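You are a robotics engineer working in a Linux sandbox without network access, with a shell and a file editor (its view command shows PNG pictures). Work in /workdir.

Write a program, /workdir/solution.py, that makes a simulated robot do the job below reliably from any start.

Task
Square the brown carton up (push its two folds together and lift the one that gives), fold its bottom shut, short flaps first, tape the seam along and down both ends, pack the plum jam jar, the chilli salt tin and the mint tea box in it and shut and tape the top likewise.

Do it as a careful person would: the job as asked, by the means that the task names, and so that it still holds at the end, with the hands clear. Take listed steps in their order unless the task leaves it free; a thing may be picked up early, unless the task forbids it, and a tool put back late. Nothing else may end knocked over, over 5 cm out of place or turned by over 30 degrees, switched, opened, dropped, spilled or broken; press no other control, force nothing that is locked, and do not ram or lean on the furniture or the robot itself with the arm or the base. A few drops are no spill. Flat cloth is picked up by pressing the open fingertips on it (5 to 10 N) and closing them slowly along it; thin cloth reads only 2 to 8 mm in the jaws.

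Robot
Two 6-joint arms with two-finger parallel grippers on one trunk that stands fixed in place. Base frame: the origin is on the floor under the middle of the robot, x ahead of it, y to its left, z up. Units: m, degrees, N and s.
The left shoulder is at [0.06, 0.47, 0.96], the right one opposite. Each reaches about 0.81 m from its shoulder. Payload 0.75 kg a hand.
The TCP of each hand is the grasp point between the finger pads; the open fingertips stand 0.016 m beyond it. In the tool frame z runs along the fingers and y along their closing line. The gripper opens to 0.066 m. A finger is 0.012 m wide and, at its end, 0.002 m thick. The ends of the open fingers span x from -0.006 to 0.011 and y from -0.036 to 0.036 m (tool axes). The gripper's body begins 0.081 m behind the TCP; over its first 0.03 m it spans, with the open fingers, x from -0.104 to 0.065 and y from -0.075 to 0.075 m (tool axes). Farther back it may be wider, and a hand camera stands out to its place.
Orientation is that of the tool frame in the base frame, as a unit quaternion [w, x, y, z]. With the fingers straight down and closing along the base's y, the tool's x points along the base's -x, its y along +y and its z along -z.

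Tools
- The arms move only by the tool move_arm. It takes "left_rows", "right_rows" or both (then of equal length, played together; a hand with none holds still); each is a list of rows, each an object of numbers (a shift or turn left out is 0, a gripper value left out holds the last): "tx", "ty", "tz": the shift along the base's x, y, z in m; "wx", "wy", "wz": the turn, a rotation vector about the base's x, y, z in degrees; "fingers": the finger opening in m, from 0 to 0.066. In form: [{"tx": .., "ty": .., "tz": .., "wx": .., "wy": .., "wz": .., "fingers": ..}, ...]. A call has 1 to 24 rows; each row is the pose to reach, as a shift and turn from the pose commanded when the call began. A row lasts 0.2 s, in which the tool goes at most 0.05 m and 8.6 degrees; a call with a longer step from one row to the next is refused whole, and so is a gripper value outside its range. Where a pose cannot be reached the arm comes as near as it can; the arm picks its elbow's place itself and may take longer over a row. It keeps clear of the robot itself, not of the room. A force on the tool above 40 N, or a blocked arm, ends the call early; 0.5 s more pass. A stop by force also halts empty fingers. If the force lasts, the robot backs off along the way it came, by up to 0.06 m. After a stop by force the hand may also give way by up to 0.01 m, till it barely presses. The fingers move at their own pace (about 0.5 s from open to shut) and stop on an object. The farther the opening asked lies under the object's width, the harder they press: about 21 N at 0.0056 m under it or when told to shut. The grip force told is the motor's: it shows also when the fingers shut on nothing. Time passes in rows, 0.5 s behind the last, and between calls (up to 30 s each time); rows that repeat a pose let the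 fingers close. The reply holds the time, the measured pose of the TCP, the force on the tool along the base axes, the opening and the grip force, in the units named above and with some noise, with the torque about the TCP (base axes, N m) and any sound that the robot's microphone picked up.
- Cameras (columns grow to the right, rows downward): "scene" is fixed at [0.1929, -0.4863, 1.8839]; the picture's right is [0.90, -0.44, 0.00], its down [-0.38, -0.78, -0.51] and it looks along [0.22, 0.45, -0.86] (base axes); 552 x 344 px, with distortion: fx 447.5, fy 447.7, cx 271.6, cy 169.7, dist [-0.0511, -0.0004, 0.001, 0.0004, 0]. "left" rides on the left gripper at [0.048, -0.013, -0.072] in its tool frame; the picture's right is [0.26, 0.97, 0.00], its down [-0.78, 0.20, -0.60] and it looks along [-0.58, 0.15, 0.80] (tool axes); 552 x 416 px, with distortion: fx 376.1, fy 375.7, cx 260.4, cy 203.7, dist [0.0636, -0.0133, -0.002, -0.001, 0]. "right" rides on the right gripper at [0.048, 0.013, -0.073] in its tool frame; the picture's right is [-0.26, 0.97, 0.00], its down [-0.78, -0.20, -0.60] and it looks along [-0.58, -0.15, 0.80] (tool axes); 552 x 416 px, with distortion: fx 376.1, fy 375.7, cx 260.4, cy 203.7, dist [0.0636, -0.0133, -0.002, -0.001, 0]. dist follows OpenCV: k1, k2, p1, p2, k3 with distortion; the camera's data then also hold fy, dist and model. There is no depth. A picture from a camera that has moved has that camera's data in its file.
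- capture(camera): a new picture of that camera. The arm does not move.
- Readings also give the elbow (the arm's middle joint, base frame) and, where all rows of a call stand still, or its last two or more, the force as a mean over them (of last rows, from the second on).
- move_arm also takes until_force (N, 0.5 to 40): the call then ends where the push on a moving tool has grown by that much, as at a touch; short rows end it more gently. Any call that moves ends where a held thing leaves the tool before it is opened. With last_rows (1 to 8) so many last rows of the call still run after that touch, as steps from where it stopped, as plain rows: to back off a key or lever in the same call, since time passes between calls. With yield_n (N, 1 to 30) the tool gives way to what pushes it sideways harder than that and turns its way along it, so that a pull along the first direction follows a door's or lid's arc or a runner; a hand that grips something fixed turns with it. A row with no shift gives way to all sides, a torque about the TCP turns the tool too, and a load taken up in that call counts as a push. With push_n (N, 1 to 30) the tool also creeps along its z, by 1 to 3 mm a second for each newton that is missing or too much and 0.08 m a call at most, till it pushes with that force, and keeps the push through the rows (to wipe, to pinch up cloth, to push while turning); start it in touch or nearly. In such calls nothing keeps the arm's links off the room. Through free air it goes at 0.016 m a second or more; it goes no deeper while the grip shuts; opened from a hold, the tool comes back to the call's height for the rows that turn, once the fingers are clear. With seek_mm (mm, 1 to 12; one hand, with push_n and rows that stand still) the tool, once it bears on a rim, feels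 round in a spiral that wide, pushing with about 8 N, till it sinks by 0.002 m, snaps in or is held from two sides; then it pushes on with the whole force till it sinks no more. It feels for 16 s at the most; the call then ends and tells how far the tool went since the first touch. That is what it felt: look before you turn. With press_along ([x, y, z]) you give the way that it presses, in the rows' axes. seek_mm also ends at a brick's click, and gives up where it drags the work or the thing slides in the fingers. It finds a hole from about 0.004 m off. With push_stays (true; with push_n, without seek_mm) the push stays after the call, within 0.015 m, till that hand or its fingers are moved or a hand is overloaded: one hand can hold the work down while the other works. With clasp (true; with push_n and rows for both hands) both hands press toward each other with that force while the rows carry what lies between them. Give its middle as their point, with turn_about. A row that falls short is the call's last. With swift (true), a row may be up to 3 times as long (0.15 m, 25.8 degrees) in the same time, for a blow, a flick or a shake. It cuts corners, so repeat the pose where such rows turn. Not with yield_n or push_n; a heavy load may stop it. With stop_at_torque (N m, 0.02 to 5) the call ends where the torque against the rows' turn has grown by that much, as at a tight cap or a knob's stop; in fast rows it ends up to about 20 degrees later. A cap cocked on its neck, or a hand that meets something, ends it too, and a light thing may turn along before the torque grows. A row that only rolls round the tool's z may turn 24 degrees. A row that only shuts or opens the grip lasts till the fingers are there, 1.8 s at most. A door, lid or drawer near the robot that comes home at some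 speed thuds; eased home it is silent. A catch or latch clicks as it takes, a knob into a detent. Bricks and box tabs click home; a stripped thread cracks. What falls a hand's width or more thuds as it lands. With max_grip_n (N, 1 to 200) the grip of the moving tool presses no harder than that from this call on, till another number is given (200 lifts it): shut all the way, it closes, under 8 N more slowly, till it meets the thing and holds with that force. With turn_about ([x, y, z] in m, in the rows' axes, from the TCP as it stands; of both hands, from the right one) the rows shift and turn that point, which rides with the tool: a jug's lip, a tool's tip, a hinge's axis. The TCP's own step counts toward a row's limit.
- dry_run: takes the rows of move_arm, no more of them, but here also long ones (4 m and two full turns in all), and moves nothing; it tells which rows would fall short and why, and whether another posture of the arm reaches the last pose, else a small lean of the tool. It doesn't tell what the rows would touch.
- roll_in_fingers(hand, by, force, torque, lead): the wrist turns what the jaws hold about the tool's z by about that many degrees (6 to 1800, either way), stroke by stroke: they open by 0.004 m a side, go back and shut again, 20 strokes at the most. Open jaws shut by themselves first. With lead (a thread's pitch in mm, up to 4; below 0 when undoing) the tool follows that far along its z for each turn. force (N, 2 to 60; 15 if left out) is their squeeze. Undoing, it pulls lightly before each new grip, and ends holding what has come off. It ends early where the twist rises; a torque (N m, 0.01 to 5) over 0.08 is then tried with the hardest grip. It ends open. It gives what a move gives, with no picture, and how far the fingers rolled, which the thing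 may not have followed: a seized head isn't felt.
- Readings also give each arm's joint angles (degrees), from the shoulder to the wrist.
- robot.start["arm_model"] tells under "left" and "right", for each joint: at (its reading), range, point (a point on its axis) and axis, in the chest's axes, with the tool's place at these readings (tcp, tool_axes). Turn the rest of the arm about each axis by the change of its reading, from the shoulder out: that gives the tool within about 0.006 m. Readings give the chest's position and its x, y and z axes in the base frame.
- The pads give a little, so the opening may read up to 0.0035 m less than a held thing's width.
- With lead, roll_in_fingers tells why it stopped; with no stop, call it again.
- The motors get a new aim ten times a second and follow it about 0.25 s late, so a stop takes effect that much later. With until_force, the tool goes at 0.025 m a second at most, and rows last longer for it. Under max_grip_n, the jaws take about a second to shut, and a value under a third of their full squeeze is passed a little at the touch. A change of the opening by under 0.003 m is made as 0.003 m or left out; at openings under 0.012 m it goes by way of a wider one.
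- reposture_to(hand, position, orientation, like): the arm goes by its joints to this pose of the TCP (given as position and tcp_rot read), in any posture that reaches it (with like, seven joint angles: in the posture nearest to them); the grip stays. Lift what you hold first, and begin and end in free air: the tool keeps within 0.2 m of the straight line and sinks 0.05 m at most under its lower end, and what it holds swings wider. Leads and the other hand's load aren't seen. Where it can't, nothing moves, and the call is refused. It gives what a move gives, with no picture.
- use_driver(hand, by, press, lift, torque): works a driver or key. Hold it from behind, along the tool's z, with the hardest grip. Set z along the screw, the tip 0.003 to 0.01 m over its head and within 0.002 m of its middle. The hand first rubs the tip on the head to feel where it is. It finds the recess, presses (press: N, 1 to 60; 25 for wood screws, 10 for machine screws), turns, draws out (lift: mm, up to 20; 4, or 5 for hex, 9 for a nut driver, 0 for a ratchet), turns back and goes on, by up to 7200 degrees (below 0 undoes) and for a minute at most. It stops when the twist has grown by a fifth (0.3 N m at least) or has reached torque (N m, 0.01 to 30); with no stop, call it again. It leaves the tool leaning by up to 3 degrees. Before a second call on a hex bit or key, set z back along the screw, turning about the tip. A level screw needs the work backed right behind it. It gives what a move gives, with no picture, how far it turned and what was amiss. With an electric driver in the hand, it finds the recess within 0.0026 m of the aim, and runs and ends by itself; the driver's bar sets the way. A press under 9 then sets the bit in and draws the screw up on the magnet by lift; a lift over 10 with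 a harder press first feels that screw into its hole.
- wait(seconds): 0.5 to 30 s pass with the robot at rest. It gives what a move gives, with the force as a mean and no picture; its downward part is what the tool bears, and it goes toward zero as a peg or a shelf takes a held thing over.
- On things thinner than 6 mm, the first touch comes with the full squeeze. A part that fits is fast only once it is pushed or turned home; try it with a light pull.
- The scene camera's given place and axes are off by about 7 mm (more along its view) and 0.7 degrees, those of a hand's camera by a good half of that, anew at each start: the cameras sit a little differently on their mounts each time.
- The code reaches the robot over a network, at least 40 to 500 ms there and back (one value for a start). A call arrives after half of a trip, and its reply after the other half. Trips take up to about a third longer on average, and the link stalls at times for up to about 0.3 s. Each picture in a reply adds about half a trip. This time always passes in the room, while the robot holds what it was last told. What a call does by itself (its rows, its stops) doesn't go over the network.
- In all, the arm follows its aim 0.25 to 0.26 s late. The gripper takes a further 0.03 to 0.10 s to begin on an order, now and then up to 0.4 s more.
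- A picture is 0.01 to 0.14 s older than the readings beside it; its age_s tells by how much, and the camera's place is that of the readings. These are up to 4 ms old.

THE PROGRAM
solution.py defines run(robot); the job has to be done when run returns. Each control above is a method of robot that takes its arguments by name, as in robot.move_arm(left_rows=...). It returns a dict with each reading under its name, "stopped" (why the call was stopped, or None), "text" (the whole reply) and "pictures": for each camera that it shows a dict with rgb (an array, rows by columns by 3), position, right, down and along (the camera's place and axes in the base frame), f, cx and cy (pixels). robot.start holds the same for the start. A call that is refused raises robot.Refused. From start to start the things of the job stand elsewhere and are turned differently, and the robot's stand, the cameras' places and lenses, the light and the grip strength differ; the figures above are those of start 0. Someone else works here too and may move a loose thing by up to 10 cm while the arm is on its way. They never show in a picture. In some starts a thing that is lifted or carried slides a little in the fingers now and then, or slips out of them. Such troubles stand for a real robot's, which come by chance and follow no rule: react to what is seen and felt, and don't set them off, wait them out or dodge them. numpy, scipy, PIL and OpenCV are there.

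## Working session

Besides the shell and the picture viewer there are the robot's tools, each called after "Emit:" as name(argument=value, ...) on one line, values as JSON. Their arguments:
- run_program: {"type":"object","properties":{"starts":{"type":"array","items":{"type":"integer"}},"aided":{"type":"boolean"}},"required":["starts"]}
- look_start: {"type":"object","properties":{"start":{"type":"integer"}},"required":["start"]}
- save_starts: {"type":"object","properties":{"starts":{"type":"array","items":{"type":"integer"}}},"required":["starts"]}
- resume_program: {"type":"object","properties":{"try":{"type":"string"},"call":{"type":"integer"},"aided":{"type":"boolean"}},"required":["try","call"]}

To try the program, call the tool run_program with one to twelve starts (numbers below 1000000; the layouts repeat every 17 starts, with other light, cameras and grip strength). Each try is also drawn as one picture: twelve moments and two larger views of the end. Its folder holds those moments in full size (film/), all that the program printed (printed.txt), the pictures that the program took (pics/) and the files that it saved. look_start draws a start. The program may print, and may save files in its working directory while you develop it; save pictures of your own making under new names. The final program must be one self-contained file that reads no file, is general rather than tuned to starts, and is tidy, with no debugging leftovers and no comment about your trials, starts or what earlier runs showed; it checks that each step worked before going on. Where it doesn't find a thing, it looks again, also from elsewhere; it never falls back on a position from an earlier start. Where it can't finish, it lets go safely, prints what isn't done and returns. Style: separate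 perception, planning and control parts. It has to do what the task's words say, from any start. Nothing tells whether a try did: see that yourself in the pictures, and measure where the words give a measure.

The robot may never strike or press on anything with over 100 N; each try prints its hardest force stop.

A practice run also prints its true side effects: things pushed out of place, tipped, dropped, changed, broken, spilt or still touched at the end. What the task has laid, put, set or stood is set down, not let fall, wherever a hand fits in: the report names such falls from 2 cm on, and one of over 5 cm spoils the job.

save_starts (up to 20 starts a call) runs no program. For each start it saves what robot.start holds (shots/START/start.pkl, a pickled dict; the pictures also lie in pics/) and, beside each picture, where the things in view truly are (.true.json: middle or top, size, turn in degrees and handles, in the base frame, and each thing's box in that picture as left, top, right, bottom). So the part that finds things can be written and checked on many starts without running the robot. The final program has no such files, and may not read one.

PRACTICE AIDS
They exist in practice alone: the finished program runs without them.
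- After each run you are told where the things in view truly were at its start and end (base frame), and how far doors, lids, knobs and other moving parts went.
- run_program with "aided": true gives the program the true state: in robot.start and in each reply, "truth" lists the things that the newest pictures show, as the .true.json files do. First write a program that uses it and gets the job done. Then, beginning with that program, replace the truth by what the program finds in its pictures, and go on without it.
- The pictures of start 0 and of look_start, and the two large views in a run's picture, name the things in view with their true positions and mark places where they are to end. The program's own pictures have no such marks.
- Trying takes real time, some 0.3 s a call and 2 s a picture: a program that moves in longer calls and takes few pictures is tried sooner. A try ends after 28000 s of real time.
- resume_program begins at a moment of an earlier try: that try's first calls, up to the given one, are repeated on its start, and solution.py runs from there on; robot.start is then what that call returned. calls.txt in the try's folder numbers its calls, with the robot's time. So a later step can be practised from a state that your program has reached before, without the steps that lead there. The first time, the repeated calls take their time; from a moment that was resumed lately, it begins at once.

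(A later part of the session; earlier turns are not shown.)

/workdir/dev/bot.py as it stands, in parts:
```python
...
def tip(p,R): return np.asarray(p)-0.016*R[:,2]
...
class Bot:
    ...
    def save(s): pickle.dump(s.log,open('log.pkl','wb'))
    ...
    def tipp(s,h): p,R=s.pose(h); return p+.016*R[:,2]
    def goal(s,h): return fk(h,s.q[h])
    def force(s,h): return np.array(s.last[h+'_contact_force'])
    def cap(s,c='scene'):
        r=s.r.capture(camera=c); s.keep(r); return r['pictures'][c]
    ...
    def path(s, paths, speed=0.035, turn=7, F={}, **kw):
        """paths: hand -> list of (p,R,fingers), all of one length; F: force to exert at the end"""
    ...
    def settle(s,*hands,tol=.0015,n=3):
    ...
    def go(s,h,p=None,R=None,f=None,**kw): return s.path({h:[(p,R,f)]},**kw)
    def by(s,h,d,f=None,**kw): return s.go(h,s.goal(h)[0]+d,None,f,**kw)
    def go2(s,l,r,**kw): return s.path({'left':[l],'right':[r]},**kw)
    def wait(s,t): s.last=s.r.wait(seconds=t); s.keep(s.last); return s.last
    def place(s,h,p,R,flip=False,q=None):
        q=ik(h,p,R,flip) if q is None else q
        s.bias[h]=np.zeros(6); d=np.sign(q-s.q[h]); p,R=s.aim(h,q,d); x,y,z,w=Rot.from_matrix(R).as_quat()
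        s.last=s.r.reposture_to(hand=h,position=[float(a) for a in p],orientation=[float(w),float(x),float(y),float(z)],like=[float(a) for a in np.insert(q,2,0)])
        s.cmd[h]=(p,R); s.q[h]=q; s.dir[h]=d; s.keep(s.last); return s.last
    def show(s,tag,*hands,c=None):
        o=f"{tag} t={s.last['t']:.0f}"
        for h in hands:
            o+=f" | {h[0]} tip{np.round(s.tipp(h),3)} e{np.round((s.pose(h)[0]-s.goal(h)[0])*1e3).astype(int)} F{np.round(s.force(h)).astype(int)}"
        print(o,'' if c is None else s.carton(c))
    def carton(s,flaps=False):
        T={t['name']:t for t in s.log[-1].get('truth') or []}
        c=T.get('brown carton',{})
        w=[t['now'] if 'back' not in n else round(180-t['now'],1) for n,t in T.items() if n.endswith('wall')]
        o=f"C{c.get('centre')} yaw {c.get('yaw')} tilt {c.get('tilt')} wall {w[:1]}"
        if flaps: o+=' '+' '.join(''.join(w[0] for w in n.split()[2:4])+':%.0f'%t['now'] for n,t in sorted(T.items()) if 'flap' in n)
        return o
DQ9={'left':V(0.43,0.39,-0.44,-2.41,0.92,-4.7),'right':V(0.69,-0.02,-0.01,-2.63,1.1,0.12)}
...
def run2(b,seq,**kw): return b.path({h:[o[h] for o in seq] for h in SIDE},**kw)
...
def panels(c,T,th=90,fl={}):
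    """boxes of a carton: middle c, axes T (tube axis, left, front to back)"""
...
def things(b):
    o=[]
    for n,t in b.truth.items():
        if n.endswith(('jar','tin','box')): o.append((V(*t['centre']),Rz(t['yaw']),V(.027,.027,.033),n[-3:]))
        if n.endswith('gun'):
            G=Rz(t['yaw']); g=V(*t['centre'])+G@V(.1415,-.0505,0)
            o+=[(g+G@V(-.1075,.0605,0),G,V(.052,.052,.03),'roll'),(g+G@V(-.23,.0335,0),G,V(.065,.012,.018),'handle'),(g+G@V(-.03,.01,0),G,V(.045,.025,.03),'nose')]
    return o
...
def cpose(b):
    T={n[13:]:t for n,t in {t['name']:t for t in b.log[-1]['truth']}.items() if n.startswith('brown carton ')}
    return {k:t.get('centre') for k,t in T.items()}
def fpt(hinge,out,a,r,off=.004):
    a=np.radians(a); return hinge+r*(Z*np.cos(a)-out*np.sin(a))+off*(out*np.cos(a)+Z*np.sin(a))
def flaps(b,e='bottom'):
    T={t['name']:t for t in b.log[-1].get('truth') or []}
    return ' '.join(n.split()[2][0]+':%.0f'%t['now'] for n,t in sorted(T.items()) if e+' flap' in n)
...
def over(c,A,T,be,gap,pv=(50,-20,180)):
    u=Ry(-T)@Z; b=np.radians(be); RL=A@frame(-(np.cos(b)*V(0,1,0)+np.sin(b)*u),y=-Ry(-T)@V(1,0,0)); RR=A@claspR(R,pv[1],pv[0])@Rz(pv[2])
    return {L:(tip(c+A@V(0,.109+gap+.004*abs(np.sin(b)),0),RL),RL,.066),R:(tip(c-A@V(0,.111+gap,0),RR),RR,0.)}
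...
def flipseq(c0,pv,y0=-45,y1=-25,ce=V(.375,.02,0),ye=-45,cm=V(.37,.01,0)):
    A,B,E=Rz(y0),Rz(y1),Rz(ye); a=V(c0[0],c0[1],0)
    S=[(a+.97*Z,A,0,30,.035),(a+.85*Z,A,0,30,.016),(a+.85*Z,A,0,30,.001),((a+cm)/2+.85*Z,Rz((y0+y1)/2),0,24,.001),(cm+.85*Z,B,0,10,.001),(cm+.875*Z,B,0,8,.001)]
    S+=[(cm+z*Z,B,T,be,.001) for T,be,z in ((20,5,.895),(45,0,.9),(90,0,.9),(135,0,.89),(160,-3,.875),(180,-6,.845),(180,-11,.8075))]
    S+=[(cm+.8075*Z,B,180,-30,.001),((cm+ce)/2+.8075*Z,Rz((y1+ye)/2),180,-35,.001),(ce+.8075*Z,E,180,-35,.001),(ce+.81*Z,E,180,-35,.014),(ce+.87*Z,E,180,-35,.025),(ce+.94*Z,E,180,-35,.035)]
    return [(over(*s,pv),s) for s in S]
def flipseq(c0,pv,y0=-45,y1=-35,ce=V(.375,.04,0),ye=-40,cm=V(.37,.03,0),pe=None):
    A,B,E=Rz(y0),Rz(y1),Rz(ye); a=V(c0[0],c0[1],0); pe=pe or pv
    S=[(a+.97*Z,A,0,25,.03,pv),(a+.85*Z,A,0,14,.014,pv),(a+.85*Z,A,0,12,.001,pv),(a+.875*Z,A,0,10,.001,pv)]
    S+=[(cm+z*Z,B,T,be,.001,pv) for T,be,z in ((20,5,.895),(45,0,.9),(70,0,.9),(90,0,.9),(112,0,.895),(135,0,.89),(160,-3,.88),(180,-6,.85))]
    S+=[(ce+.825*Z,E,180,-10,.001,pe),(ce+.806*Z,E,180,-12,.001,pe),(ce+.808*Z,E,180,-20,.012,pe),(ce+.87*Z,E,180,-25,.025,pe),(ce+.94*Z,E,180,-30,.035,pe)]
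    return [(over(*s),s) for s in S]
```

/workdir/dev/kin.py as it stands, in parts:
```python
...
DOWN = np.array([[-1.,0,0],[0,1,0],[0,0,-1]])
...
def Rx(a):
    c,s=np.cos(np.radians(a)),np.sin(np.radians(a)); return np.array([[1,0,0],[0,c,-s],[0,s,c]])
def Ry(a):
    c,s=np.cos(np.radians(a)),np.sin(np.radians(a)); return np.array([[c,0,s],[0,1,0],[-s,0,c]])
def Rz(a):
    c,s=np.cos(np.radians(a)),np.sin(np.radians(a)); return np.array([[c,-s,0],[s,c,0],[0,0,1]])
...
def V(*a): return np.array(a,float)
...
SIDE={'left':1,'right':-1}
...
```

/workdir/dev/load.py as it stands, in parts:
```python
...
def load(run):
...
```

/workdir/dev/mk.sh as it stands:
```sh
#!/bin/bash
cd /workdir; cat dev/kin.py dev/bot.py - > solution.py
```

```bash
cd /workdir; dev/mk.sh <<'EOF'
@guarded
def run(robot,S):
    b=S['b']=Bot(robot,DQ9,'045_start9'); b.f={L:.066,R:.066}
    c=V(.3715,.031,.864); A=Rz(-45); shut=dict(lb=90,rb=90,fb=90,bb=90); pv=(48,-20,90)
    b.obst=panels(c,A@Ry(90),fl=shut)+things(b)
    def tell(t): b.cap(); T=cpose(b); print(t,[(np.round(b.tipp(h),3),int((A.T@b.force(h))[1]),T.get(h+' wall')) for h in SIDE],b.carton()[-32:],b.q[L].round())
    F=lambda A,n=6:{h:-n*SIDE[h]*A[:,1] for h in SIDE}
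    c=c-.014*Z
    o=over(c+.13*Z,A,0,30,.03,pv); b.place(L,*o[L][:2]); b.place(R,*o[R][:2],False)
    run2(b,[o,over(c,A,0,30,.016,pv)]); b.settle(L,R)
    run2(b,[over(c,A,0,30,.001,pv)],speed=.006,F=F(A)); b.obst=things(b); c=V(.36,.055,.85)
    run2(b,[over(c,A,0,30,.001,pv)],speed=.006,F=F(A)); tell('moved')
    Q=flipseq(c,pv,y1=-28,cm=V(.365,.04,0))[2:]
    for k,(o,s) in enumerate(Q):
        run2(b,[o],speed=.01,turn=5,F=F(s[1]) if s[4]<.002 else {})
        if k in (1,5,9,10,11,14): tell(str(s[2:4]))
        if k==1 and type(robot).__name__!='Mock' and b.truth['brown carton']['centre'][2]<.872: return
    print(cpose(b),flaps(b,'top'))
EOF
V=1 python3 dev/mock.py 9 045 | sed 's/\[(array.*C\[/ /' | cut -c1-200
```

```text
moved [(array([0.431, 0.122, 0.862]), -2, [0.447, 0.107, 0.864]), (array([ 0.285, -0.018,  0.856]), 1, [0.297, -0.045, 0.864])] ] yaw -135.0 tilt 90 wall [87.5] [22. 54. 61. 53. 96. 57.]
MOCK: t=329 line 346 close l-bump-nose:-4
(0, 10) [(array([0.43 , 0.123, 0.886]), -2, [0.447, 0.107, 0.864]), (array([ 0.285, -0.016,  0.893]), 1, [0.297, -0.045, 0.864])] ] yaw -135.0 tilt 90 wall [87.5] [ 19.  62.  55.  69. 107.  57.]
MOCK: t=331 line 346 close l-bump-nose:3
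(90, 0) [(array([0.41 , 0.128, 0.901]), -2, [0.447, 0.107, 0.864]), (array([ 0.315, -0.051,  0.918]), 1, [0.297, -0.045, 0.864])] ] yaw -135.0 tilt 90 wall [87.5] [ 17.  49.  86.  82.  98. -45.]
(180, -6) [(array([0.407, 0.128, 0.848]), -2, [0.447, 0.107, 0.864]), (array([ 0.314, -0.056,  0.852]), 1, [0.297, -0.045, 0.864])] ] yaw -135.0 tilt 90 wall [87.5] [  17.   53.   84.   78.   93. -138
(180, -10) [(array([0.435, 0.112, 0.826]), -2, [0.447, 0.107, 0.864]), (array([ 0.306, -0.038,  0.832]), 1, [0.297, -0.045, 0.864])] ] yaw -135.0 tilt 90 wall [87.5] [  19.   67.   55.   70.  102. -12
MOCK: t=345 line 346 close r-bump-platform:-4
(180, -12) [(array([0.436, 0.112, 0.807]), -2, [0.447, 0.107, 0.864]), (array([ 0.306, -0.038,  0.812]), 1, [0.297, -0.045, 0.864])] ] yaw -135.0 tilt 90 wall [87.5] [  19.   69.   54.   68.  100. -12
MOCK: t=346 line 346 close r-bump-platform:-3
(180, -30) [(array([0.472, 0.154, 0.953]), -2, [0.447, 0.107, 0.864]), (array([ 0.28 , -0.068,  0.953]), 1, [0.297, -0.045, 0.864])] ] yaw -135.0 tilt 90 wall [87.5] [  18.   49.   54.   55.  102. -11
{'inside': None, 'left bottom flap': [0.419, 0.081, 0.908], 'right bottom flap': [0.324, -0.019, 0.907], 'right wall': [0.297, -0.045, 0.864], 'left wall': [0.447, 0.107, 0.864], 'front bottom flap': 
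mock done, t=351
```

```bash
cd /workdir; sed -i 's/pv=(48,-20,90)/pv=(48,-20,270)/; s/b.place(R,\*o\[R\]\[:2\],False)/b.place(R,*o[R][:2],True)/; s/c=V(.36,.055,.85)/c=V(.355,.04,.85)/; s/cm=V(.365,.04,0))/cm=V(.365,.03,0),ce=V(.372,.04,0))/' solution.py;  python3 dev/mock.py 9 045 | cut -c1-200
```

```text
MOCK: t=346 line 346 close r-rail-platform:2
mock done, t=350
```

Emit:
resume_program(try="045_start9", call=180, aided=true)

```text
start 9: the program ran to its end; ended at 369 s after 28 calls; force stops 0; side effects: none; picture: runs/052_start9/film.png
truly, at the start (base frame, m): brown carton middle [0.415, 0.07, 0.742], turned -90.0 degrees; plum jam jar middle [0.583, -0.303, 0.775], turned 97.0 degrees; brown carton inside top [0.372, 0.07, 0.818], turned -90.0 degrees; chilli salt tin middle [0.494, -0.313, 0.77], turned 97.0 degrees; mint tea box middle [0.404, -0.324, 0.777], turned 97.0 degrees; brown carton left bottom flap middle [0.332, 0.1, 0.748], turned to 0.0 degrees (shut 90.0, open 0.0); brown carton front bottom flap middle [0.328, 0.07, 0.742], turned to 0.0 degrees (shut 90.0, open 0.0); brown carton left wall middle [0.415, 0.1, 0.748], turned to 2.0 degrees (shut 90.0, open 0.0); pantry tray middle [0.494, -0.313, 0.746], turned 97.0 degrees; brown carton right wall middle [0.414, -0.11, 0.744], turned to 2.0 degrees (shut 90.0, open 0.0); brown carton left top flap middle [0.497, 0.1, 0.748], turned to 0.0 degrees (shut 90.0, open 0.0); brown carton front top flap middle [0.501, 0.07, 0.742], turned to 0.0 degrees (shut 90.0, open 0.0); brown carton back wall middle [0.414, -0.08, 0.751], turned to 178.0 degrees (shut 90.0, open 0.0); brown carton back bottom flap middle [0.328, -0.08, 0.751], turned to 0.0 degrees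 (shut 90.0, open 0.0); brown carton back top flap middle [0.501, -0.08, 0.751], turned to 0.0 degrees (shut 90.0, open 0.0); red tape gun middle [0.456, 0.35, 0.769], turned 0.0 degrees
truly, at the end (base frame, m): brown carton middle [0.439, -0.015, 0.79], turned -133.0 degrees; plum jam jar middle [0.583, -0.303, 0.775], turned 97.0 degrees; brown carton inside top [0.383, 0.037, 0.748], turned -133.0 degrees; chilli salt tin middle [0.494, -0.313, 0.77], turned 97.0 degrees; mint tea box middle [0.404, -0.324, 0.777], turned 97.0 degrees; brown carton left top flap middle [0.453, 0.113, 0.872], turned to 0.0 degrees (shut 90.0, open 0.0); brown carton right top flap middle [0.309, -0.044, 0.872], turned to -0.0 degrees (shut 90.0, open 0.0); brown carton left wall middle [0.453, 0.113, 0.79], turned to 87.5 degrees (shut 90.0, open 0.0); brown carton right wall middle [0.308, -0.044, 0.79], turned to 87.5 degrees (shut 90.0, open 0.0); brown carton back top flap middle [0.322, 0.084, 0.876], turned to 0.1 degrees (shut 90.0, open 0.0); brown carton front top flap middle [0.439, -0.015, 0.876], turned to 1.3 degrees (shut 90.0, open 0.0); brown carton left bottom flap middle [0.428, 0.084, 0.746], turned to 90.0 degrees (shut 90.0, open 0.0); brown carton right bottom flap middle [0.333, -0.015, 0.746], turned to 90.0 degrees (shut 90.0, open 0.0); brown carton back wall middle [0.322, 0.084, 0.79], turned to 92.5 degrees (shut 90.0, open 0.0); brown carton back bottom flap middle [0.35, 0.058, 0.742], turned to 90.2 degrees (shut 90.0, open 0.0); brown carton front bottom flap middle [0.411, 0.011, 0.742], turned to 90.3 degrees (shut 90.0, open 0.0)
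truly, parts that move: brown carton left bottom flap turns from 90 (shut) to 0 (open) degrees: 0 at the start, 0 to 90.5 on the way, 90 at the end; brown carton front bottom flap turns from 90 (shut) to 0 (open) degrees: 0 at the start, 0 to 90.4 on the way, 90.3 at the end; brown carton left wall turns from 90 (shut) to 0 (open) degrees: 2 at the start, 2 to 87.5 on the way, 87.5 at the end; brown carton right wall turns from 90 (shut) to 0 (open) degrees: 2 at the start, 2 to 87.5 on the way, 87.5 at the end; brown carton left top flap turns from 90 (shut) to 0 (open) degrees: 0 at the start, 0 to 0 on the way, 0 at the end; brown carton front top flap turns from 90 (shut) to 0 (open) degrees: 0 at the start, 0 to 1.8 on the way, 1.3 at the end; brown carton back wall turns from 90 (shut) to 0 (open) degrees: 178 at the start, 92.5 to 178 on the way, 92.5 at the end; brown carton back bottom flap turns from 90 (shut) to 0 (open) degrees: 0 at the start, 0 to 90.3 on the way, 90.2 at the end
moved [(array([0.438, 0.122, 0.85 ]), 8, [0.426, 0.122, 0.865]), (array([ 0.277, -0.039,  0.851]), -9, [0.282, -0.036, 0.864])] ] yaw -132.0 tilt 90 wall [87.5] [23. 55. 60. 54. 95. 58.]
(0, 10) [(array([0.434, 0.12 , 0.873]), 8, [0.425, 0.122, 0.889]), (array([ 0.275, -0.039,  0.874]), -5, [0.28, -0.036, 0.887])] ] yaw -132.0 tilt 90 wall [87.5] [ 21.  62.  55.  70. 106.  58.]
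(90, 0) [(array([0.419, 0.128, 0.899]), 4, [0.405, 0.13, 0.888]), (array([ 0.312, -0.069,  0.899]), -5, [0.306, -0.059, 0.898])] 6] yaw -118.0 tilt 3 wall [87.5] [ 18.  50.  85.  83.  97. -45.]
(180, -6) [(array([0.419, 0.129, 0.849]), 6, [0.428, 0.118, 0.834]), (array([ 0.314, -0.069,  0.849]), -5, [0.321, -0.067, 0.834])] ] yaw -120.0 tilt 90 wall [87.5] [  19.   53.   83.   79.   92. -137.]
(180, -10) [(array([0.444, 0.126, 0.825]), 2, [0.453, 0.114, 0.809]), (array([ 0.301, -0.046,  0.825]), -8, [0.309, -0.044, 0.81])] ] yaw -132.0 tilt 90 wall [87.5] [  19.   66.   57.   70.  101. -127.]
(180, -12) [(array([0.445, 0.126, 0.807]), 4, [0.453, 0.113, 0.792]), (array([ 0.301, -0.045,  0.807]), -6, [0.309, -0.044, 0.792])] ] yaw -133.0 tilt 90 wall [87.5] [  19.   68.   56.   68.  100. -128.]
(180, -30) [(array([0.464, 0.15 , 0.937]), -1, [0.453, 0.113, 0.79]), (array([ 0.279, -0.073,  0.939]), 0, [0.308, -0.044, 0.79])] ] yaw -133.0 tilt 90 wall [87.5] [  18.   48.   56.   55.  101. -113.]
{'inside': None, 'left top flap': [0.453, 0.113, 0.872], 'right top flap': [0.309, -0.044, 0.872], 'left wall': [0.453, 0.113, 0.79], 'right wall': [0.308, -0.044, 0.79], 'back top flap': [0.322, 0.084, 0.876], 'front top flap': [0.439, -0.015, 0.876], 'left bottom flap': [0.428, 0.084, 0.746], 'right bottom flap': [0.333, -0.015, 0.746], 'back wall': [0.322, 0.084, 0.79], 'back bottom flap': [0.35, 0.058, 0.742], 'front bottom flap': [0.411, 0.011, 0.742]} b:0 f:1 l:0 r:-0
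```

```bash
cd /workdir; tail -2 runs/052_start9/calls.txt; dev/mk.sh <<'EOF'
@guarded
def run(robot,S):
    b=S['b']=Bot(robot,DQ9,'052_start9'); b.f={L:.066,R:0}
    c=V(.3805,.0345,.7905); A=Rz(-41.5); shut=dict(lt=90,rt=90,ft=90,bt=90); W=lambda *a:c+A@V(*a)
    b.obst=panels(c,A@Ry(90),fl=shut)+things(b)
    def sp(a,r=.06,up=0):
        o={}
        for h in SIDE:
            s=SIDE[h]; out=A@V(-s,0,0); Rr=A@Rx(-s*15)@Ry(-s*8)@DOWN
            o[h]=(tip(fpt(c+out*.077+A@V(0,s*.05,.0485+up),out,a,r,-.007),Rr),Rr,0)
        return o
    def ss(a,r=.055,up=0):
        o={}
        for h in SIDE:
            s=SIDE[h]; out=A@V(0,s,0); Rr=A@Ry(-10 if h==L else 0)@Rx(-s*5)@DOWN
            o[h]=(tip(fpt(c+out*.107+A@V(0,0,.0445+up),out,a,r,-.004),Rr),Rr,0)
        return o
    b.go2((b.goal(L)[0]+V(-.03,.03,.05),None,0),(b.goal(R)[0]+V(0,0,.05),None,0))
    for h,v in ss(15,up=.07).items(): b.place(h,*v[:2])
    run2(b,[ss(15,up=.07),ss(15)]); b.settle(L,R); ob=b.obst; b.obst=[]
    run2(b,[ss(a) for a in np.linspace(0,-50,5)],speed=.01); b.cap(); print(flaps(b,'top'),b.carton())
    run2(b,[ss(a) for a in np.linspace(-40,0,4)],speed=.015); b.cap(); print(flaps(b,'top')); run2(b,[ss(0,up=.06)])
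    run2(b,[sp(15,up=.06),sp(15)]); b.settle(L,R)
    run2(b,[sp(a) for a in np.linspace(0,-50,5)],speed=.01); b.cap(); print(flaps(b,'top'),b.carton())
    run2(b,[sp(a) for a in np.linspace(-40,0,4)],speed=.015); run2(b,[sp(0,up=.06)]); b.cap(); print(flaps(b,'top'),b.carton(),cpose(b))
EOF
python3 dev/mock.py 9 052
```

```text
207 367.8 s move_arm
208 368.3 s capture
MOCK: t=373 line 351 close l-finger-lb:-1 r-finger-rb:-0
mock done, t=389
```

Emit:
resume_program(try="052_start9", call=208, aided=true)

```text
start 9: the program ran to its end; ended at 398 s after 18 calls; force stops 0; side effects: none; picture: runs/053_start9/film.png
truly, at the start (base frame, m): brown carton middle [0.415, 0.07, 0.742], turned -90.0 degrees; plum jam jar middle [0.583, -0.303, 0.775], turned 97.0 degrees; brown carton inside top [0.372, 0.07, 0.818], turned -90.0 degrees; chilli salt tin middle [0.494, -0.313, 0.77], turned 97.0 degrees; mint tea box middle [0.404, -0.324, 0.777], turned 97.0 degrees; brown carton left bottom flap middle [0.332, 0.1, 0.748], turned to 0.0 degrees (shut 90.0, open 0.0); brown carton front bottom flap middle [0.328, 0.07, 0.742], turned to 0.0 degrees (shut 90.0, open 0.0); brown carton left wall middle [0.415, 0.1, 0.748], turned to 2.0 degrees (shut 90.0, open 0.0); pantry tray middle [0.494, -0.313, 0.746], turned 97.0 degrees; brown carton right wall middle [0.414, -0.11, 0.744], turned to 2.0 degrees (shut 90.0, open 0.0); brown carton left top flap middle [0.497, 0.1, 0.748], turned to 0.0 degrees (shut 90.0, open 0.0); brown carton front top flap middle [0.501, 0.07, 0.742], turned to 0.0 degrees (shut 90.0, open 0.0); brown carton back wall middle [0.414, -0.08, 0.751], turned to 178.0 degrees (shut 90.0, open 0.0); brown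 carton back bottom flap middle [0.328, -0.08, 0.751], turned to 0.0 degrees (shut 90.0, open 0.0); brown carton back top flap middle [0.501, -0.08, 0.751], turned to 0.0 degrees (shut 90.0, open 0.0); red tape gun middle [0.456, 0.35, 0.769], turned 0.0 degrees
truly, at the end (base frame, m): brown carton middle [0.444, 0.004, 0.79], turned -112.0 degrees; plum jam jar middle [0.583, -0.303, 0.775], turned 97.0 degrees; brown carton inside top [0.372, 0.033, 0.748], turned -112.0 degrees; chilli salt tin middle [0.494, -0.313, 0.77], turned 97.0 degrees; mint tea box middle [0.404, -0.324, 0.777], turned 97.0 degrees; brown carton left top flap middle [0.415, 0.138, 0.871], turned to -14.3 degrees (shut 90.0, open 0.0); brown carton front top flap middle [0.45, 0.001, 0.876], turned to -10.2 degrees (shut 90.0, open 0.0); brown carton right top flap middle [0.327, -0.079, 0.871], turned to -15.9 degrees (shut 90.0, open 0.0); brown carton back top flap middle [0.295, 0.058, 0.876], turned to -6.0 degrees (shut 90.0, open 0.0); brown carton left wall middle [0.411, 0.129, 0.79], turned to 87.5 degrees (shut 90.0, open 0.0); brown carton right wall middle [0.331, -0.069, 0.79], turned to 87.5 degrees (shut 90.0, open 0.0); brown carton back wall middle [0.299, 0.056, 0.79], turned to 92.5 degrees (shut 90.0, open 0.0); brown carton right bottom flap middle [0.344, -0.033, 0.746], turned to 90.0 degrees (shut 90.0, open 0.0); brown carton left bottom flap middle [0.399, 0.093, 0.746], turned to 90.0 degrees (shut 90.0, open 0.0); brown carton front bottom flap middle [0.408, 0.018, 0.742], turned to 90.3 degrees (shut 90.0, open 0.0); brown carton back bottom flap middle [0.334, 0.042, 0.742], turned to 90.2 degrees (shut 90.0, open 0.0)
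truly, parts that move: brown carton left bottom flap turns from 90 (shut) to 0 (open) degrees: 0 at the start, 0 to 90.5 on the way, 90 at the end; brown carton front bottom flap turns from 90 (shut) to 0 (open) degrees: 0 at the start, 0 to 90.4 on the way, 90.3 at the end; brown carton left wall turns from 90 (shut) to 0 (open) degrees: 2 at the start, 2 to 87.5 on the way, 87.5 at the end; brown carton right wall turns from 90 (shut) to 0 (open) degrees: 2 at the start, 2 to 87.5 on the way, 87.5 at the end; brown carton left top flap turns from 90 (shut) to 0 (open) degrees: 0 at the start, -33.3 to 0 on the way, -14.3 at the end; brown carton front top flap turns from 90 (shut) to 0 (open) degrees: 0 at the start, -25.6 to 1.8 on the way, -10.2 at the end; brown carton back wall turns from 90 (shut) to 0 (open) degrees: 178 at the start, 92.5 to 178 on the way, 92.5 at the end; brown carton back bottom flap turns from 90 (shut) to 0 (open) degrees: 0 at the start, 0 to 90.3 on the way, 90.2 at the end
b:0 f:1 l:-33 r:-36 C[0.438, -0.02, 0.79] yaw -134.0 tilt 90 wall [87.5]
b:0 f:1 l:-14 r:-16
b:-18 f:-26 l:-14 r:-16 C[0.436, 0.006, 0.79] yaw -116.0 tilt 90 wall [87.5]
b:-6 f:-10 l:-14 r:-16 C[0.444, 0.004, 0.79] yaw -112.0 tilt 90 wall [87.5] {'inside': None, 'left top flap': [0.415, 0.138, 0.871], 'front top flap': [0.45, 0.001, 0.876], 'right top flap': [0.327, -0.079, 0.871], 'back top flap': [0.295, 0.058, 0.876], 'left wall': [0.411, 0.129, 0.79], 'right wall': [0.331, -0.069, 0.79], 'back wall': [0.299, 0.056, 0.79], 'right bottom flap': [0.344, -0.033, 0.746], 'left bottom flap': [0.399, 0.093, 0.746], 'front bottom flap': [0.408, 0.018, 0.742], 'back bottom flap': [0.334, 0.042, 0.742]}
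```

```bash
cd /workdir; cat >> dev/bot.py <<'EOF'
def splay(b,c,A):
    def sp(a,r=.06,up=0):
        o={}
        for h in SIDE:
            s=SIDE[h]; out=A@V(-s,0,0); Rr=A@(Ry(-18)@Rx(-5) if h==L else Rx(20)@Ry(8))@DOWN
            o[h]=(tip(fpt(c+out*.077+A@V(0,0,.0485+up),out,a,r,-.007),Rr),Rr,0)
        return o
    def ss(a,r=.055,up=0):
        o={}
        for h in SIDE:
            s=SIDE[h]; out=A@V(0,s,0); Rr=A@Ry(-10 if h==L else 0)@DOWN
            o[h]=(tip(fpt(c+out*.107+A@V(0,0,.0445+up),out,a,r,-.004),Rr),Rr,0)
        return o
    for h,v in ss(18,up=.07).items(): b.place(h,*v[:2])
    run2(b,[ss(18,up=.07),ss(18)]); b.settle(L,R); b.obst=[]
    run2(b,[ss(a) for a in np.linspace(0,-65,5)],speed=.01); b.cap(); print(flaps(b,'top'),b.carton())
    run2(b,[ss(a) for a in np.linspace(-40,0,4)],speed=.015); run2(b,[ss(0,up=.05)])
    run2(b,[sp(15,up=.05),sp(15)]); b.settle(L,R)
    run2(b,[sp(a) for a in np.linspace(0,-65,5)],speed=.01); b.cap(); print(flaps(b,'top'),b.carton())
    run2(b,[sp(a) for a in np.linspace(-40,0,4)],speed=.015); run2(b,[sp(0,up=.06)]); b.cap(); print(flaps(b,'top'),b.carton())
def cnow(b,c,A):
    b.cap(); T={k:V(*v) for k,v in cpose(b).items() if v}
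    if type(b.r).__name__=='Mock' or not all(k+' wall' in T for k in ('left','right')): return c,A
    d=T['left wall']-T['right wall']; return (T['left wall']+T['right wall'])/2,Rz(np.degrees(np.arctan2(-d[0],d[1])))
def pack(b,c,A,name,l,t,grip):
    it=b.truth[name]; top=it['foot_top_z'][1]; az=(it['yaw']+45)%90-45; p=V(*it['centre'][:2],top-.010); hold=p[2]-.744
    Rr=Rz(az)@Ry(-t)@DOWN; ob=b.obst; b.obst=ob+[x for x in things(b) if x[3]!=name[-3:]]
    b.go(R,V(*p[:2],.97),Rz(az)@Ry(-max(t,15))@DOWN,.066); b.go(R,p+.045*Z,Rr); b.settle(R); b.go(R,p,Rr,speed=.012); b.go(R,None,None,0.,max_grip_n=grip)
    f0=b.force(R); b.load[R]=(1,V(0,0,0)); b.go(R,p+.05*Z,Rr,speed=.012); print(name,'w %.4f g %.1f'%(b.last['right_gripper_width'],b.last['right_grip_force']),b.force(R))
    Q=lambda t:A@Rz(90)@Ry(-t)@DOWN; W=lambda l,z:V(*(c+A@V(0,l,0))[:2],z); z0=(.748 if abs(l)>.03 else .7445)+hold
    b.go(R,V(*p[:2],.94+hold),Rz(az)@Ry(-max(t,15))@DOWN); b.go(R,W(-.15,.935+hold),Q(max(t,15))); b.go(R,W(min(l,-.03),.93+hold),Q(max(t,10)))
    b.go(R,W(l,z0+.08),Q(t),speed=.02); b.settle(R); b.go(R,W(l,z0+.015),Q(t),speed=.012); b.settle(R); b.load[R]=(0,V(0,0,0)); b.go(R,W(l,z0),Q(t),speed=.005); b.show('  down',R)
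    b.go(R,None,None,.066); b.go(R,W(l,z0+.085),Q(t),speed=.015); b.go(R,W(min(l,-.03),.95),Q(max(t,15))); b.go(R,W(-.15,.98),Q(20)); b.obst=ob; b.cap(); it=b.truth[name]; print('  ',(A.T@(V(*it['centre'])-c)*1e3).round(),it['foot_top_z'],it['tilt'],b.carton())
EOF
dev/mk.sh <<'EOF'
@guarded
def run(robot,S):
    b=S['b']=Bot(robot,DQ9,'052_start9'); b.f={L:.066,R:0}
    c=V(.3805,.0345,.7905); A=Rz(-41.5); shut=dict(lt=90,rt=90,ft=90,bt=90); W=lambda *a:c+A@V(*a)
    b.obst=panels(c,A@Ry(90),fl=shut)+things(b)
    b.go2((b.goal(L)[0]+V(-.03,.03,.05),None,0),(b.goal(R)[0]+V(0,0,.05),None,0))
    splay(b,c,A); b.go2((V(.30,.30,1.02),DOWN,.066),(V(.33,-.15,1.0),Ry(-15)@DOWN,.066)); c,A=cnow(b,c,A)
    b.obst=panels(c,A@Ry(90),fl=shut|dict(lb=-20,rb=-20,fb=-20,bb=-20))
    pack(b,c,A,'plum jam jar',.064,25,15); c,A=cnow(b,c,A)
    pack(b,c,A,'mint tea box',-.058,-3,8); c,A=cnow(b,c,A)
    pack(b,c,A,'chilli salt tin',.002,12,12); print(flaps(b,'top')); b.cap(R)
EOF
python3 dev/mock.py 9 052
```

```text
MOCK: t=373 line 371 close l-finger-lb:4 r-finger-rb:4
MOCK: t=381 line 371 close l-r-hands:10
MOCK: t=414 line 373 close r-rail-fb:3 r-rail-bb:3
MOCK: t=415 line 373 close r-rail-fb:3 r-rail-bb:3
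MOCK: t=439 line 374 close r-cam-rb:-1
MOCK: t=441 line 374 close r-cam-rb:-1
MOCK: t=441 line 374 close r-cam-rb:4
MOCK: t=468 line 375 close r-rail-fb:2 r-rail-bb:2
MOCK: t=469 line 375 close r-rail-fb:2 r-rail-bb:2
mock done, t=473
```

Emit:
resume_program(try="052_start9", call=208, aided=true)

```text
start 9: the program ran to its end; ended at 508 s after 82 calls; force stops 0; side effects: none; picture: runs/054_start9/film.png
truly, at the start (base frame, m): brown carton middle [0.415, 0.07, 0.742], turned -90.0 degrees; plum jam jar middle [0.583, -0.303, 0.775], turned 97.0 degrees; brown carton inside top [0.372, 0.07, 0.818], turned -90.0 degrees; chilli salt tin middle [0.494, -0.313, 0.77], turned 97.0 degrees; mint tea box middle [0.404, -0.324, 0.777], turned 97.0 degrees; brown carton left bottom flap middle [0.332, 0.1, 0.748], turned to 0.0 degrees (shut 90.0, open 0.0); brown carton front bottom flap middle [0.328, 0.07, 0.742], turned to 0.0 degrees (shut 90.0, open 0.0); brown carton left wall middle [0.415, 0.1, 0.748], turned to 2.0 degrees (shut 90.0, open 0.0); pantry tray middle [0.494, -0.313, 0.746], turned 97.0 degrees; brown carton right wall middle [0.414, -0.11, 0.744], turned to 2.0 degrees (shut 90.0, open 0.0); brown carton left top flap middle [0.497, 0.1, 0.748], turned to 0.0 degrees (shut 90.0, open 0.0); brown carton front top flap middle [0.501, 0.07, 0.742], turned to 0.0 degrees (shut 90.0, open 0.0); brown carton back wall middle [0.414, -0.08, 0.751], turned to 178.0 degrees (shut 90.0, open 0.0); brown carton back bottom flap middle [0.328, -0.08, 0.751], turned to 0.0 degrees (shut 90.0, open 0.0); brown carton back top flap middle [0.501, -0.08, 0.751], turned to 0.0 degrees (shut 90.0, open 0.0); red tape gun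 middle [0.456, 0.35, 0.769], turned 0.0 degrees
truly, at the end (base frame, m): brown carton middle [0.43, -0.006, 0.79], turned -132.0 degrees; plum jam jar middle [0.415, 0.091, 0.778], turned 137.0 degrees; brown carton inside top [0.373, 0.046, 0.748], turned -132.0 degrees; chilli salt tin middle [0.374, 0.043, 0.77], turned 137.0 degrees; mint tea box middle [0.335, -0.001, 0.78], turned 137.0 degrees; brown carton right top flap middle [0.289, -0.047, 0.869], turned to -24.3 degrees (shut 90.0, open 0.0); brown carton right wall middle [0.299, -0.035, 0.79], turned to 87.5 degrees (shut 90.0, open 0.0); brown carton back top flap middle [0.302, 0.103, 0.874], turned to -21.4 degrees (shut 90.0, open 0.0); brown carton front top flap middle [0.441, -0.016, 0.873], turned to -23.6 degrees (shut 90.0, open 0.0); brown carton right bottom flap middle [0.323, -0.006, 0.746], turned to 89.9 degrees (shut 90.0, open 0.0); brown carton back wall middle [0.312, 0.093, 0.79], turned to 92.5 degrees (shut 90.0, open 0.0); brown carton left top flap middle [0.453, 0.135, 0.869], turned to -25.1 degrees (shut 90.0, open 0.0); brown carton back bottom flap middle [0.34, 0.067, 0.742], turned to 90.2 degrees (shut 90.0, open 0.0); brown carton front bottom flap middle [0.401, 0.02, 0.742], turned to 90.2 degrees (shut 90.0, open 0.0); brown carton left wall middle [0.443, 0.123, 0.79], turned to 87.5 degrees (shut 90.0, open 0.0); brown carton left bottom flap middle [0.418, 0.093, 0.746], turned to 89.9 degrees (shut 90.0, open 0.0)
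truly, parts that move: brown carton left bottom flap turns from 90 (shut) to 0 (open) degrees: 0 at the start, 0 to 90 on the way, 89.9 at the end; brown carton front bottom flap turns from 90 (shut) to 0 (open) degrees: 0 at the start, 0 to 90.3 on the way, 90.2 at the end; brown carton left wall turns from 90 (shut) to 0 (open) degrees: 2 at the start, 2 to 87.5 on the way, 87.5 at the end; brown carton right wall turns from 90 (shut) to 0 (open) degrees: 2 at the start, 2 to 87.5 on the way, 87.5 at the end; brown carton left top flap turns from 90 (shut) to 0 (open) degrees: 0 at the start, -52.9 to 0 on the way, -25.1 at the end; brown carton front top flap turns from 90 (shut) to 0 (open) degrees: 0 at the start, -49.6 to 1.3 on the way, -23.6 at the end; brown carton back wall turns from 90 (shut) to 0 (open) degrees: 178 at the start, 92.5 to 178 on the way, 92.5 at the end; brown carton back bottom flap turns from 90 (shut) to 0 (open) degrees: 0 at the start, 0 to 90.2 on the way, 90.2 at the end
b:0 f:1 l:-53 r:-51 C[0.438, -0.021, 0.79] yaw -134.0 tilt 90 wall [87.5]
b:-46 f:-50 l:-25 r:-24 C[0.43, -0.006, 0.79] yaw -132.0 tilt 90 wall [87.5]
b:-21 f:-24 l:-25 r:-24 C[0.43, -0.006, 0.79] yaw -132.0 tilt 90 wall [87.5]
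plum jam jar w 0.0515 g 13.9 [ 0.7  1.4 -3.8]
  down t=432 | r tip[0.418 0.096 0.785] e[-1 -1  0] F[ 0 -2  1] 
   [  1.  64. -12.] [0.747, 0.809] 0 C[0.43, -0.006, 0.79] yaw -132.0 tilt 90 wall [87.5]
mint tea box w 0.0509 g 6.8 [ 0.6  0.6 -1.9]
  down t=466 | r tip[ 0.331 -0.001  0.786] e[ 0 -2 -2] F[-2 -1  1] 
   [  4. -58. -10.] [0.747, 0.813] 0 C[0.43, -0.006, 0.79] yaw -132.0 tilt 90 wall [87.5]
chilli salt tin w 0.0493 g 12.7 [ 0.1  0.5 -2.2]
  down t=500 | r tip[0.374 0.046 0.769] e[ 0 -2 -2] F[-1  0  1] 
   [  3.   1. -20.] [0.744, 0.796] 0 C[0.43, -0.006, 0.79] yaw -132.0 tilt 90 wall [87.5]
b:-21 f:-24 l:-25 r:-24
```

```bash
cd /workdir; tail -1 runs/054_start9/calls.txt; cat runs/037_start9/printed.txt | cut -c1-200 | head -5; cat >> dev/bot.py <<'EOF'
def closeU(b,c,A,a0,end,lean=0):
    W=lambda *a:c+A@V(*a); s=A[:,1]; n=A[:,0]; N=.022
    def tell(t): b.cap(); print(t,flaps(b,end),b.carton()[:36],[(A.T@b.force(h)).round() for h in SIDE],[(A.T@(b.tipp(h)-c)*1e3).round() for h in SIDE])
    RR=A@Rx(lean)@DOWN; RL=A@Rx(-42)@Rz(-90)@DOWN
    def sf(a,rl,rr,off=.002,up=0):
        return {L:(tip(fpt(W(N,.107,.0445+up),s,a,rl,off+.003),RL),RL,0),R:(fpt(W(N,-.107,.0445+up),-s,a,rr,off)-RR@V(0,-.033,.016),RR,.066)}
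    o=sf(a0,.055,.055,.016,.04)
    for h in SIDE: b.place(h,*o[h][:2])
    run2(b,[o,sf(a0,.055,.055,.014)]); b.settle(L,R); b.obst=[p for p in b.obst if p[3] not in('lb','rb')]
    run2(b,[sf(a,np.interp(a,[30,90],[.055,.04]),np.interp(a,[30,80],[.055,.066])) for a in np.linspace(a0,80,8)],speed=.012); tell('80')
    hold=(tip(W(N,0,.038),RR),RR,.066)
    run2(b,[{L:sf(103,.04,.07)[L],R:hold}],speed=.005); b.settle(R); b.wait(2); tell('over')
    b.obst=[]; b.by(L,.03*s+.03*Z); b.by(L,.04*s+.07*Z); tell('left off')
    def lf(h,a,r=.05,off=.005,t=50,up=0,l=0):
        out=-SIDE[h]*n; Rr=A@Rx(l)@Ry(-SIDE[h]*t)@DOWN
        return (tip(fpt(c+out*.077+V(0,0,.0485+up),out,a,r,off),Rr),Rr,0)
    b.go(L,W(-.13,.13,.16),A@Rx(-20)@Ry(-30)@Rz(-45)@DOWN); b.go(L,*lf(L,a0,.055,.025,up=.03)); b.go(L,*lf(L,a0,.055,.012)); b.settle(L)
    b.path({L:[lf(L,a,np.interp(a,[20,60],[.055,.045])) for a in np.linspace(a0,30,4)]},speed=.012); tell('long30')
    b.path({L:[lf(L,a,.045) for a in np.linspace(30,75,4)[1:]]},speed=.012); tell('long75')
    b.go(R,*( (tip(W(N,0,.075),RR),RR,.066)),speed=.012); b.go(R,tip(W(N+.01,-.01,.145),A@Rx(18)@DOWN),A@Rx(18)@DOWN,0.)
    b.path({L:[lf(L,a,.05) for a in (82,90)]},speed=.012,F={L:-3*Z}); tell('right off')
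    b.go(R,*lf(R,a0,.06,.028,30,.04,18)); b.go(R,*lf(R,a0,.06,.014,30,0,18)); b.settle(R)
    b.path({R:[lf(R,a,.06,t=35,l=12) for a in np.linspace(a0,90,8)]},speed=.012,F={R:-3*Z}); b.wait(8); tell('both')
    run2(b,[{L:lf(L,a,.05),R:lf(R,a,.06,t=35,l=12)} for a in (70,50,30)],speed=.012); tell('released')
EOF
dev/mk.sh <<'EOF'
@guarded
def run(robot,S):
    b=S['b']=Bot(robot,DQ9,'054_start9'); b.f={L:.066,R:0.066}
    c=V(.371,.044,.7905); A=Rz(-42); shut=dict(lt=90,rt=90,ft=90,bt=90)
    b.obst=panels(c,A@Ry(90),fl=shut|dict(lb=-24,rb=-24,fb=-22,bb=-22))
    closeU(b,c,A,-25,'top')
EOF
python3 dev/mock.py 9 054
```

```text
290 507.4 s capture
free t=104 C[0.311, 0.09, 0.864] yaw -140.0 tilt 90 wall [90.5] bb:0 bt:0 fb:0 ft:1 lb:0 lt:0 rb:1 rt:0
[0.443, 0.099, 0.864] [0.278, -0.037, 0.864]
b:0 f:0 l:147 r:154
b:0 f:0 l:88 r:93 | b:1 f:0 r:0 C[0.31, 0.087, 0.864] yaw -140.0 tilt 90 wall [89.7]
long t=142 | l tip[0.347 0.041 0.92 ] e[-3  0  2] F[-3  2  8] | r tip[0.39  0.005 0.919] e[ 20 -13   2] F[ 3 -3  6] 
MOCK: t=517 line 394 close l-r-hands:14
MOCK: jump left [ 44. -10. 137.  46.  12. -52.] [ 51.  -8. 139.   3.   2.   0.]
MOCK: jump left [ 51.  -8. 139.   3.   2.   0.] [ 59.  -7. 140.  89. -11. -75.]
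['solution.py", line 178, in run', 'solution.py", line 394, in run', 'ution.py", line 384, in closeU', '/solution.py", line 153, in go', 'olution.py", line 107, in path'] <run_path>.Unreach: right [0.3873 0.0293 0.8722] None
mock done, t=535
```

```bash
cd /workdir; python3 - <<'EOF'
s=open('dev/bot.py').read()
s=s.replace("def lf(h,a,r=.05,off=.005,t=50,up=0,l=0):","def lf(h,a,r=.05,off=.005,t=38,up=0,l=-30):")
s=s.replace("hold=(tip(W(N,0,.038),RR),RR,.066)","hold=(tip(W(N,0,.037),RR),RR,.066)")
s=s.replace("b.go(R,*( (tip(W(N,0,.075),RR),RR,.066)),speed=.012);","RU=A@Rx(lean+6)@DOWN; b.go(R,tip(W(N,0,.075),RU),RU,speed=.012);")
s=s.replace("A@Rx(18)@DOWN),A@Rx(18)@DOWN,0.)","A@Rx(24)@DOWN),A@Rx(24)@DOWN,0.)")
s=s.replace("A@Rx(-20)@Ry(-30)@Rz(-45)@DOWN","A@Rx(-38)@Ry(-20)@Rz(-45)@DOWN")
open('dev/bot.py','w').write(s)
EOF
dev/mk.sh <<'EOF'
@guarded
def run(robot,S):
    b=S['b']=Bot(robot,DQ9,'054_start9'); b.f={L:.066,R:0.066}
    c=V(.371,.044,.7905); A=Rz(-42); shut=dict(lt=90,rt=90,ft=90,bt=90)
    b.obst=panels(c,A@Ry(90),fl=shut|dict(lb=-24,rb=-24,fb=-22,bb=-22))
    closeU(b,c,A,-25,'top',8)
EOF
python3 dev/mock.py 9 054
```

```text
MOCK: t=533 line 394 close l-r-hands:6
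MOCK: t=535 line 394 close l-r-hands:9
mock done, t=556
```

Emit:
resume_program(try="054_start9", call=290, aided=true)

```text
start 9: the program ran to its end; ended at 577 s after 39 calls; force stops 0; side effects: none; picture: runs/055_start9/film.png
truly, at the start (base frame, m): brown carton middle [0.415, 0.07, 0.742], turned -90.0 degrees; plum jam jar middle [0.583, -0.303, 0.775], turned 97.0 degrees; brown carton inside top [0.372, 0.07, 0.818], turned -90.0 degrees; chilli salt tin middle [0.494, -0.313, 0.77], turned 97.0 degrees; mint tea box middle [0.404, -0.324, 0.777], turned 97.0 degrees; brown carton left bottom flap middle [0.332, 0.1, 0.748], turned to 0.0 degrees (shut 90.0, open 0.0); brown carton front bottom flap middle [0.328, 0.07, 0.742], turned to 0.0 degrees (shut 90.0, open 0.0); brown carton left wall middle [0.415, 0.1, 0.748], turned to 2.0 degrees (shut 90.0, open 0.0); pantry tray middle [0.494, -0.313, 0.746], turned 97.0 degrees; brown carton right wall middle [0.414, -0.11, 0.744], turned to 2.0 degrees (shut 90.0, open 0.0); brown carton left top flap middle [0.497, 0.1, 0.748], turned to 0.0 degrees (shut 90.0, open 0.0); brown carton front top flap middle [0.501, 0.07, 0.742], turned to 0.0 degrees (shut 90.0, open 0.0); brown carton back wall middle [0.414, -0.08, 0.751], turned to 178.0 degrees (shut 90.0, open 0.0); brown carton back bottom flap middle [0.328, -0.08, 0.751], turned to 0.0 degrees (shut 90.0, open 0.0); brown carton back top flap middle [0.501, -0.08, 0.751], turned to 0.0 degrees (shut 90.0, open 0.0); red tape gun middle [0.456, 0.35, 0.769], turned 0.0 degrees
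truly, at the end (base frame, m): brown carton middle [0.475, -0.038, 0.79], turned -121.0 degrees; plum jam jar middle [0.442, 0.053, 0.778], turned 150.0 degrees; brown carton inside top [0.41, 0.001, 0.748], turned -121.0 degrees; chilli salt tin middle [0.411, -0.002, 0.77], turned 149.0 degrees; mint tea box middle [0.38, -0.053, 0.78], turned 148.0 degrees; brown carton back top flap middle [0.332, 0.041, 0.875], turned to -15.2 degrees (shut 90.0, open 0.0); brown carton left top flap middle [0.447, 0.061, 0.852], turned to 61.8 degrees (shut 90.0, open 0.0); brown carton front top flap middle [0.485, -0.044, 0.875], turned to -17.2 degrees (shut 90.0, open 0.0); brown carton right top flap middle [0.36, -0.08, 0.869], turned to 23.7 degrees (shut 90.0, open 0.0); brown carton back wall middle [0.341, 0.035, 0.79], turned to 92.5 degrees (shut 90.0, open 0.0); brown carton left wall middle [0.463, 0.09, 0.79], turned to 87.5 degrees (shut 90.0, open 0.0); brown carton right wall middle [0.353, -0.093, 0.79], turned to 87.5 degrees (shut 90.0, open 0.0); brown carton front bottom flap middle [0.443, -0.019, 0.742], turned to 90.0 degrees (shut 90.0, open 0.0); brown carton back bottom flap middle [0.373, 0.016, 0.742], turned to 90.0 degrees (shut 90.0, open 0.0); brown carton left bottom flap middle [0.445, 0.057, 0.745], turned to 89.7 degrees (shut 90.0, open 0.0); brown carton right bottom flap middle [0.371, -0.059, 0.745], turned to 89.7 degrees (shut 90.0, open 0.0)
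truly, parts that move: brown carton left bottom flap turns from 90 (shut) to 0 (open) degrees: 0 at the start, 0 to 90 on the way, 89.7 at the end; brown carton front bottom flap turns from 90 (shut) to 0 (open) degrees: 0 at the start, 0 to 90.3 on the way, 90 at the end; brown carton left wall turns from 90 (shut) to 0 (open) degrees: 2 at the start, 2 to 87.5 on the way, 87.5 at the end; brown carton right wall turns from 90 (shut) to 0 (open) degrees: 2 at the start, 2 to 87.5 on the way, 87.5 at the end; brown carton left top flap turns from 90 (shut) to 0 (open) degrees: 0 at the start, -52.9 to 105.5 on the way, 61.8 at the end; brown carton front top flap turns from 90 (shut) to 0 (open) degrees: 0 at the start, -49.6 to 1.3 on the way, -17.2 at the end; brown carton back wall turns from 90 (shut) to 0 (open) degrees: 178 at the start, 92.5 to 178 on the way, 92.5 at the end; brown carton back bottom flap turns from 90 (shut) to 0 (open) degrees: 0 at the start, 0 to 90.2 on the way, 90 at the end
80 b:-21 f:-24 l:77 r:23 C[0.414, -0.018, 0.799] yaw -134.0 t [array([-0.,  4., 10.]), array([  1., -14.,   1.])] [array([23., 57., 62.]), array([ 20., -16.,  63.])]
over b:-21 f:-24 l:106 r:23 C[0.424, -0.007, 0.79] yaw -134.0 ti [array([ 0., -1.,  3.]), array([-1.,  1., -1.])] [array([19., 43., 36.]), array([22.,  1., 40.])]
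left off b:-21 f:-24 l:91 r:23 C[0.424, -0.007, 0.79] yaw -134.0 ti [array([-5., -2., -0.]), array([-1.,  2.,  1.])] [array([ 21., 117., 132.]), array([22.,  2., 41.])]
long30 b:-8 f:-24 l:88 r:23 C[0.454, -0.023, 0.79] yaw -118.0 ti [array([-5., -1.,  1.]), array([1., 4., 1.])] [array([-61.,  -4.,  92.]), array([27.,  4., 44.])]
long75 b:-7 f:-24 l:87 r:23 C[0.47, -0.032, 0.79] yaw -118.0 til [array([-6., -1.,  2.]), array([1., 4., 0.])] [array([-39.,  -4.,  63.]), array([27.,  4., 44.])]
right off b:-12 f:-24 l:62 r:23 C[0.475, -0.037, 0.79] yaw -120.0 ti [array([-4., -0.,  2.]), array([-0.,  5., -0.])] [array([-31.,   0.,  48.]), array([ 33., -10., 144.])]
both b:-12 f:-11 l:62 r:35 C[0.475, -0.037, 0.79] yaw -120.0 ti [array([-3., -1.,  2.]), array([3., 3., 9.])] [array([-29.,   1.,  48.]), array([30.,  3., 57.])]
released b:-15 f:-17 l:62 r:24 C[0.475, -0.038, 0.79] yaw -121.0 ti [array([ 4.,  0., -2.]), array([ 0.,  0., -2.])] [array([-56.,   3.,  95.]), array([ 51.,  -1., 101.])]
```

```bash
cd /workdir; ls runs/055_start9/pics | head -30; python3 - <<'EOF'
from PIL import Image
import glob
fs=sorted(glob.glob('runs/055_start9/pics/*scene.png'))[-8:-5]
W=Image.new('RGB',(3*560,520))
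for i,f in enumerate(fs): W.paste(Image.open(f).crop((170,80,310,210)).resize((560,520),Image.LANCZOS),(i*560,0))
W.save('tmp/m.png')
EOF
```

```text
341_right.json
341_right.png
350_scene.json
350_scene.png
356_scene.json
356_scene.png
359_scene.json
359_scene.png
367_scene.json
367_scene.png
369_scene.json
369_scene.png
373_scene.json
373_scene.png
379_scene.json
379_scene.png
381_scene.json
381_scene.png
```

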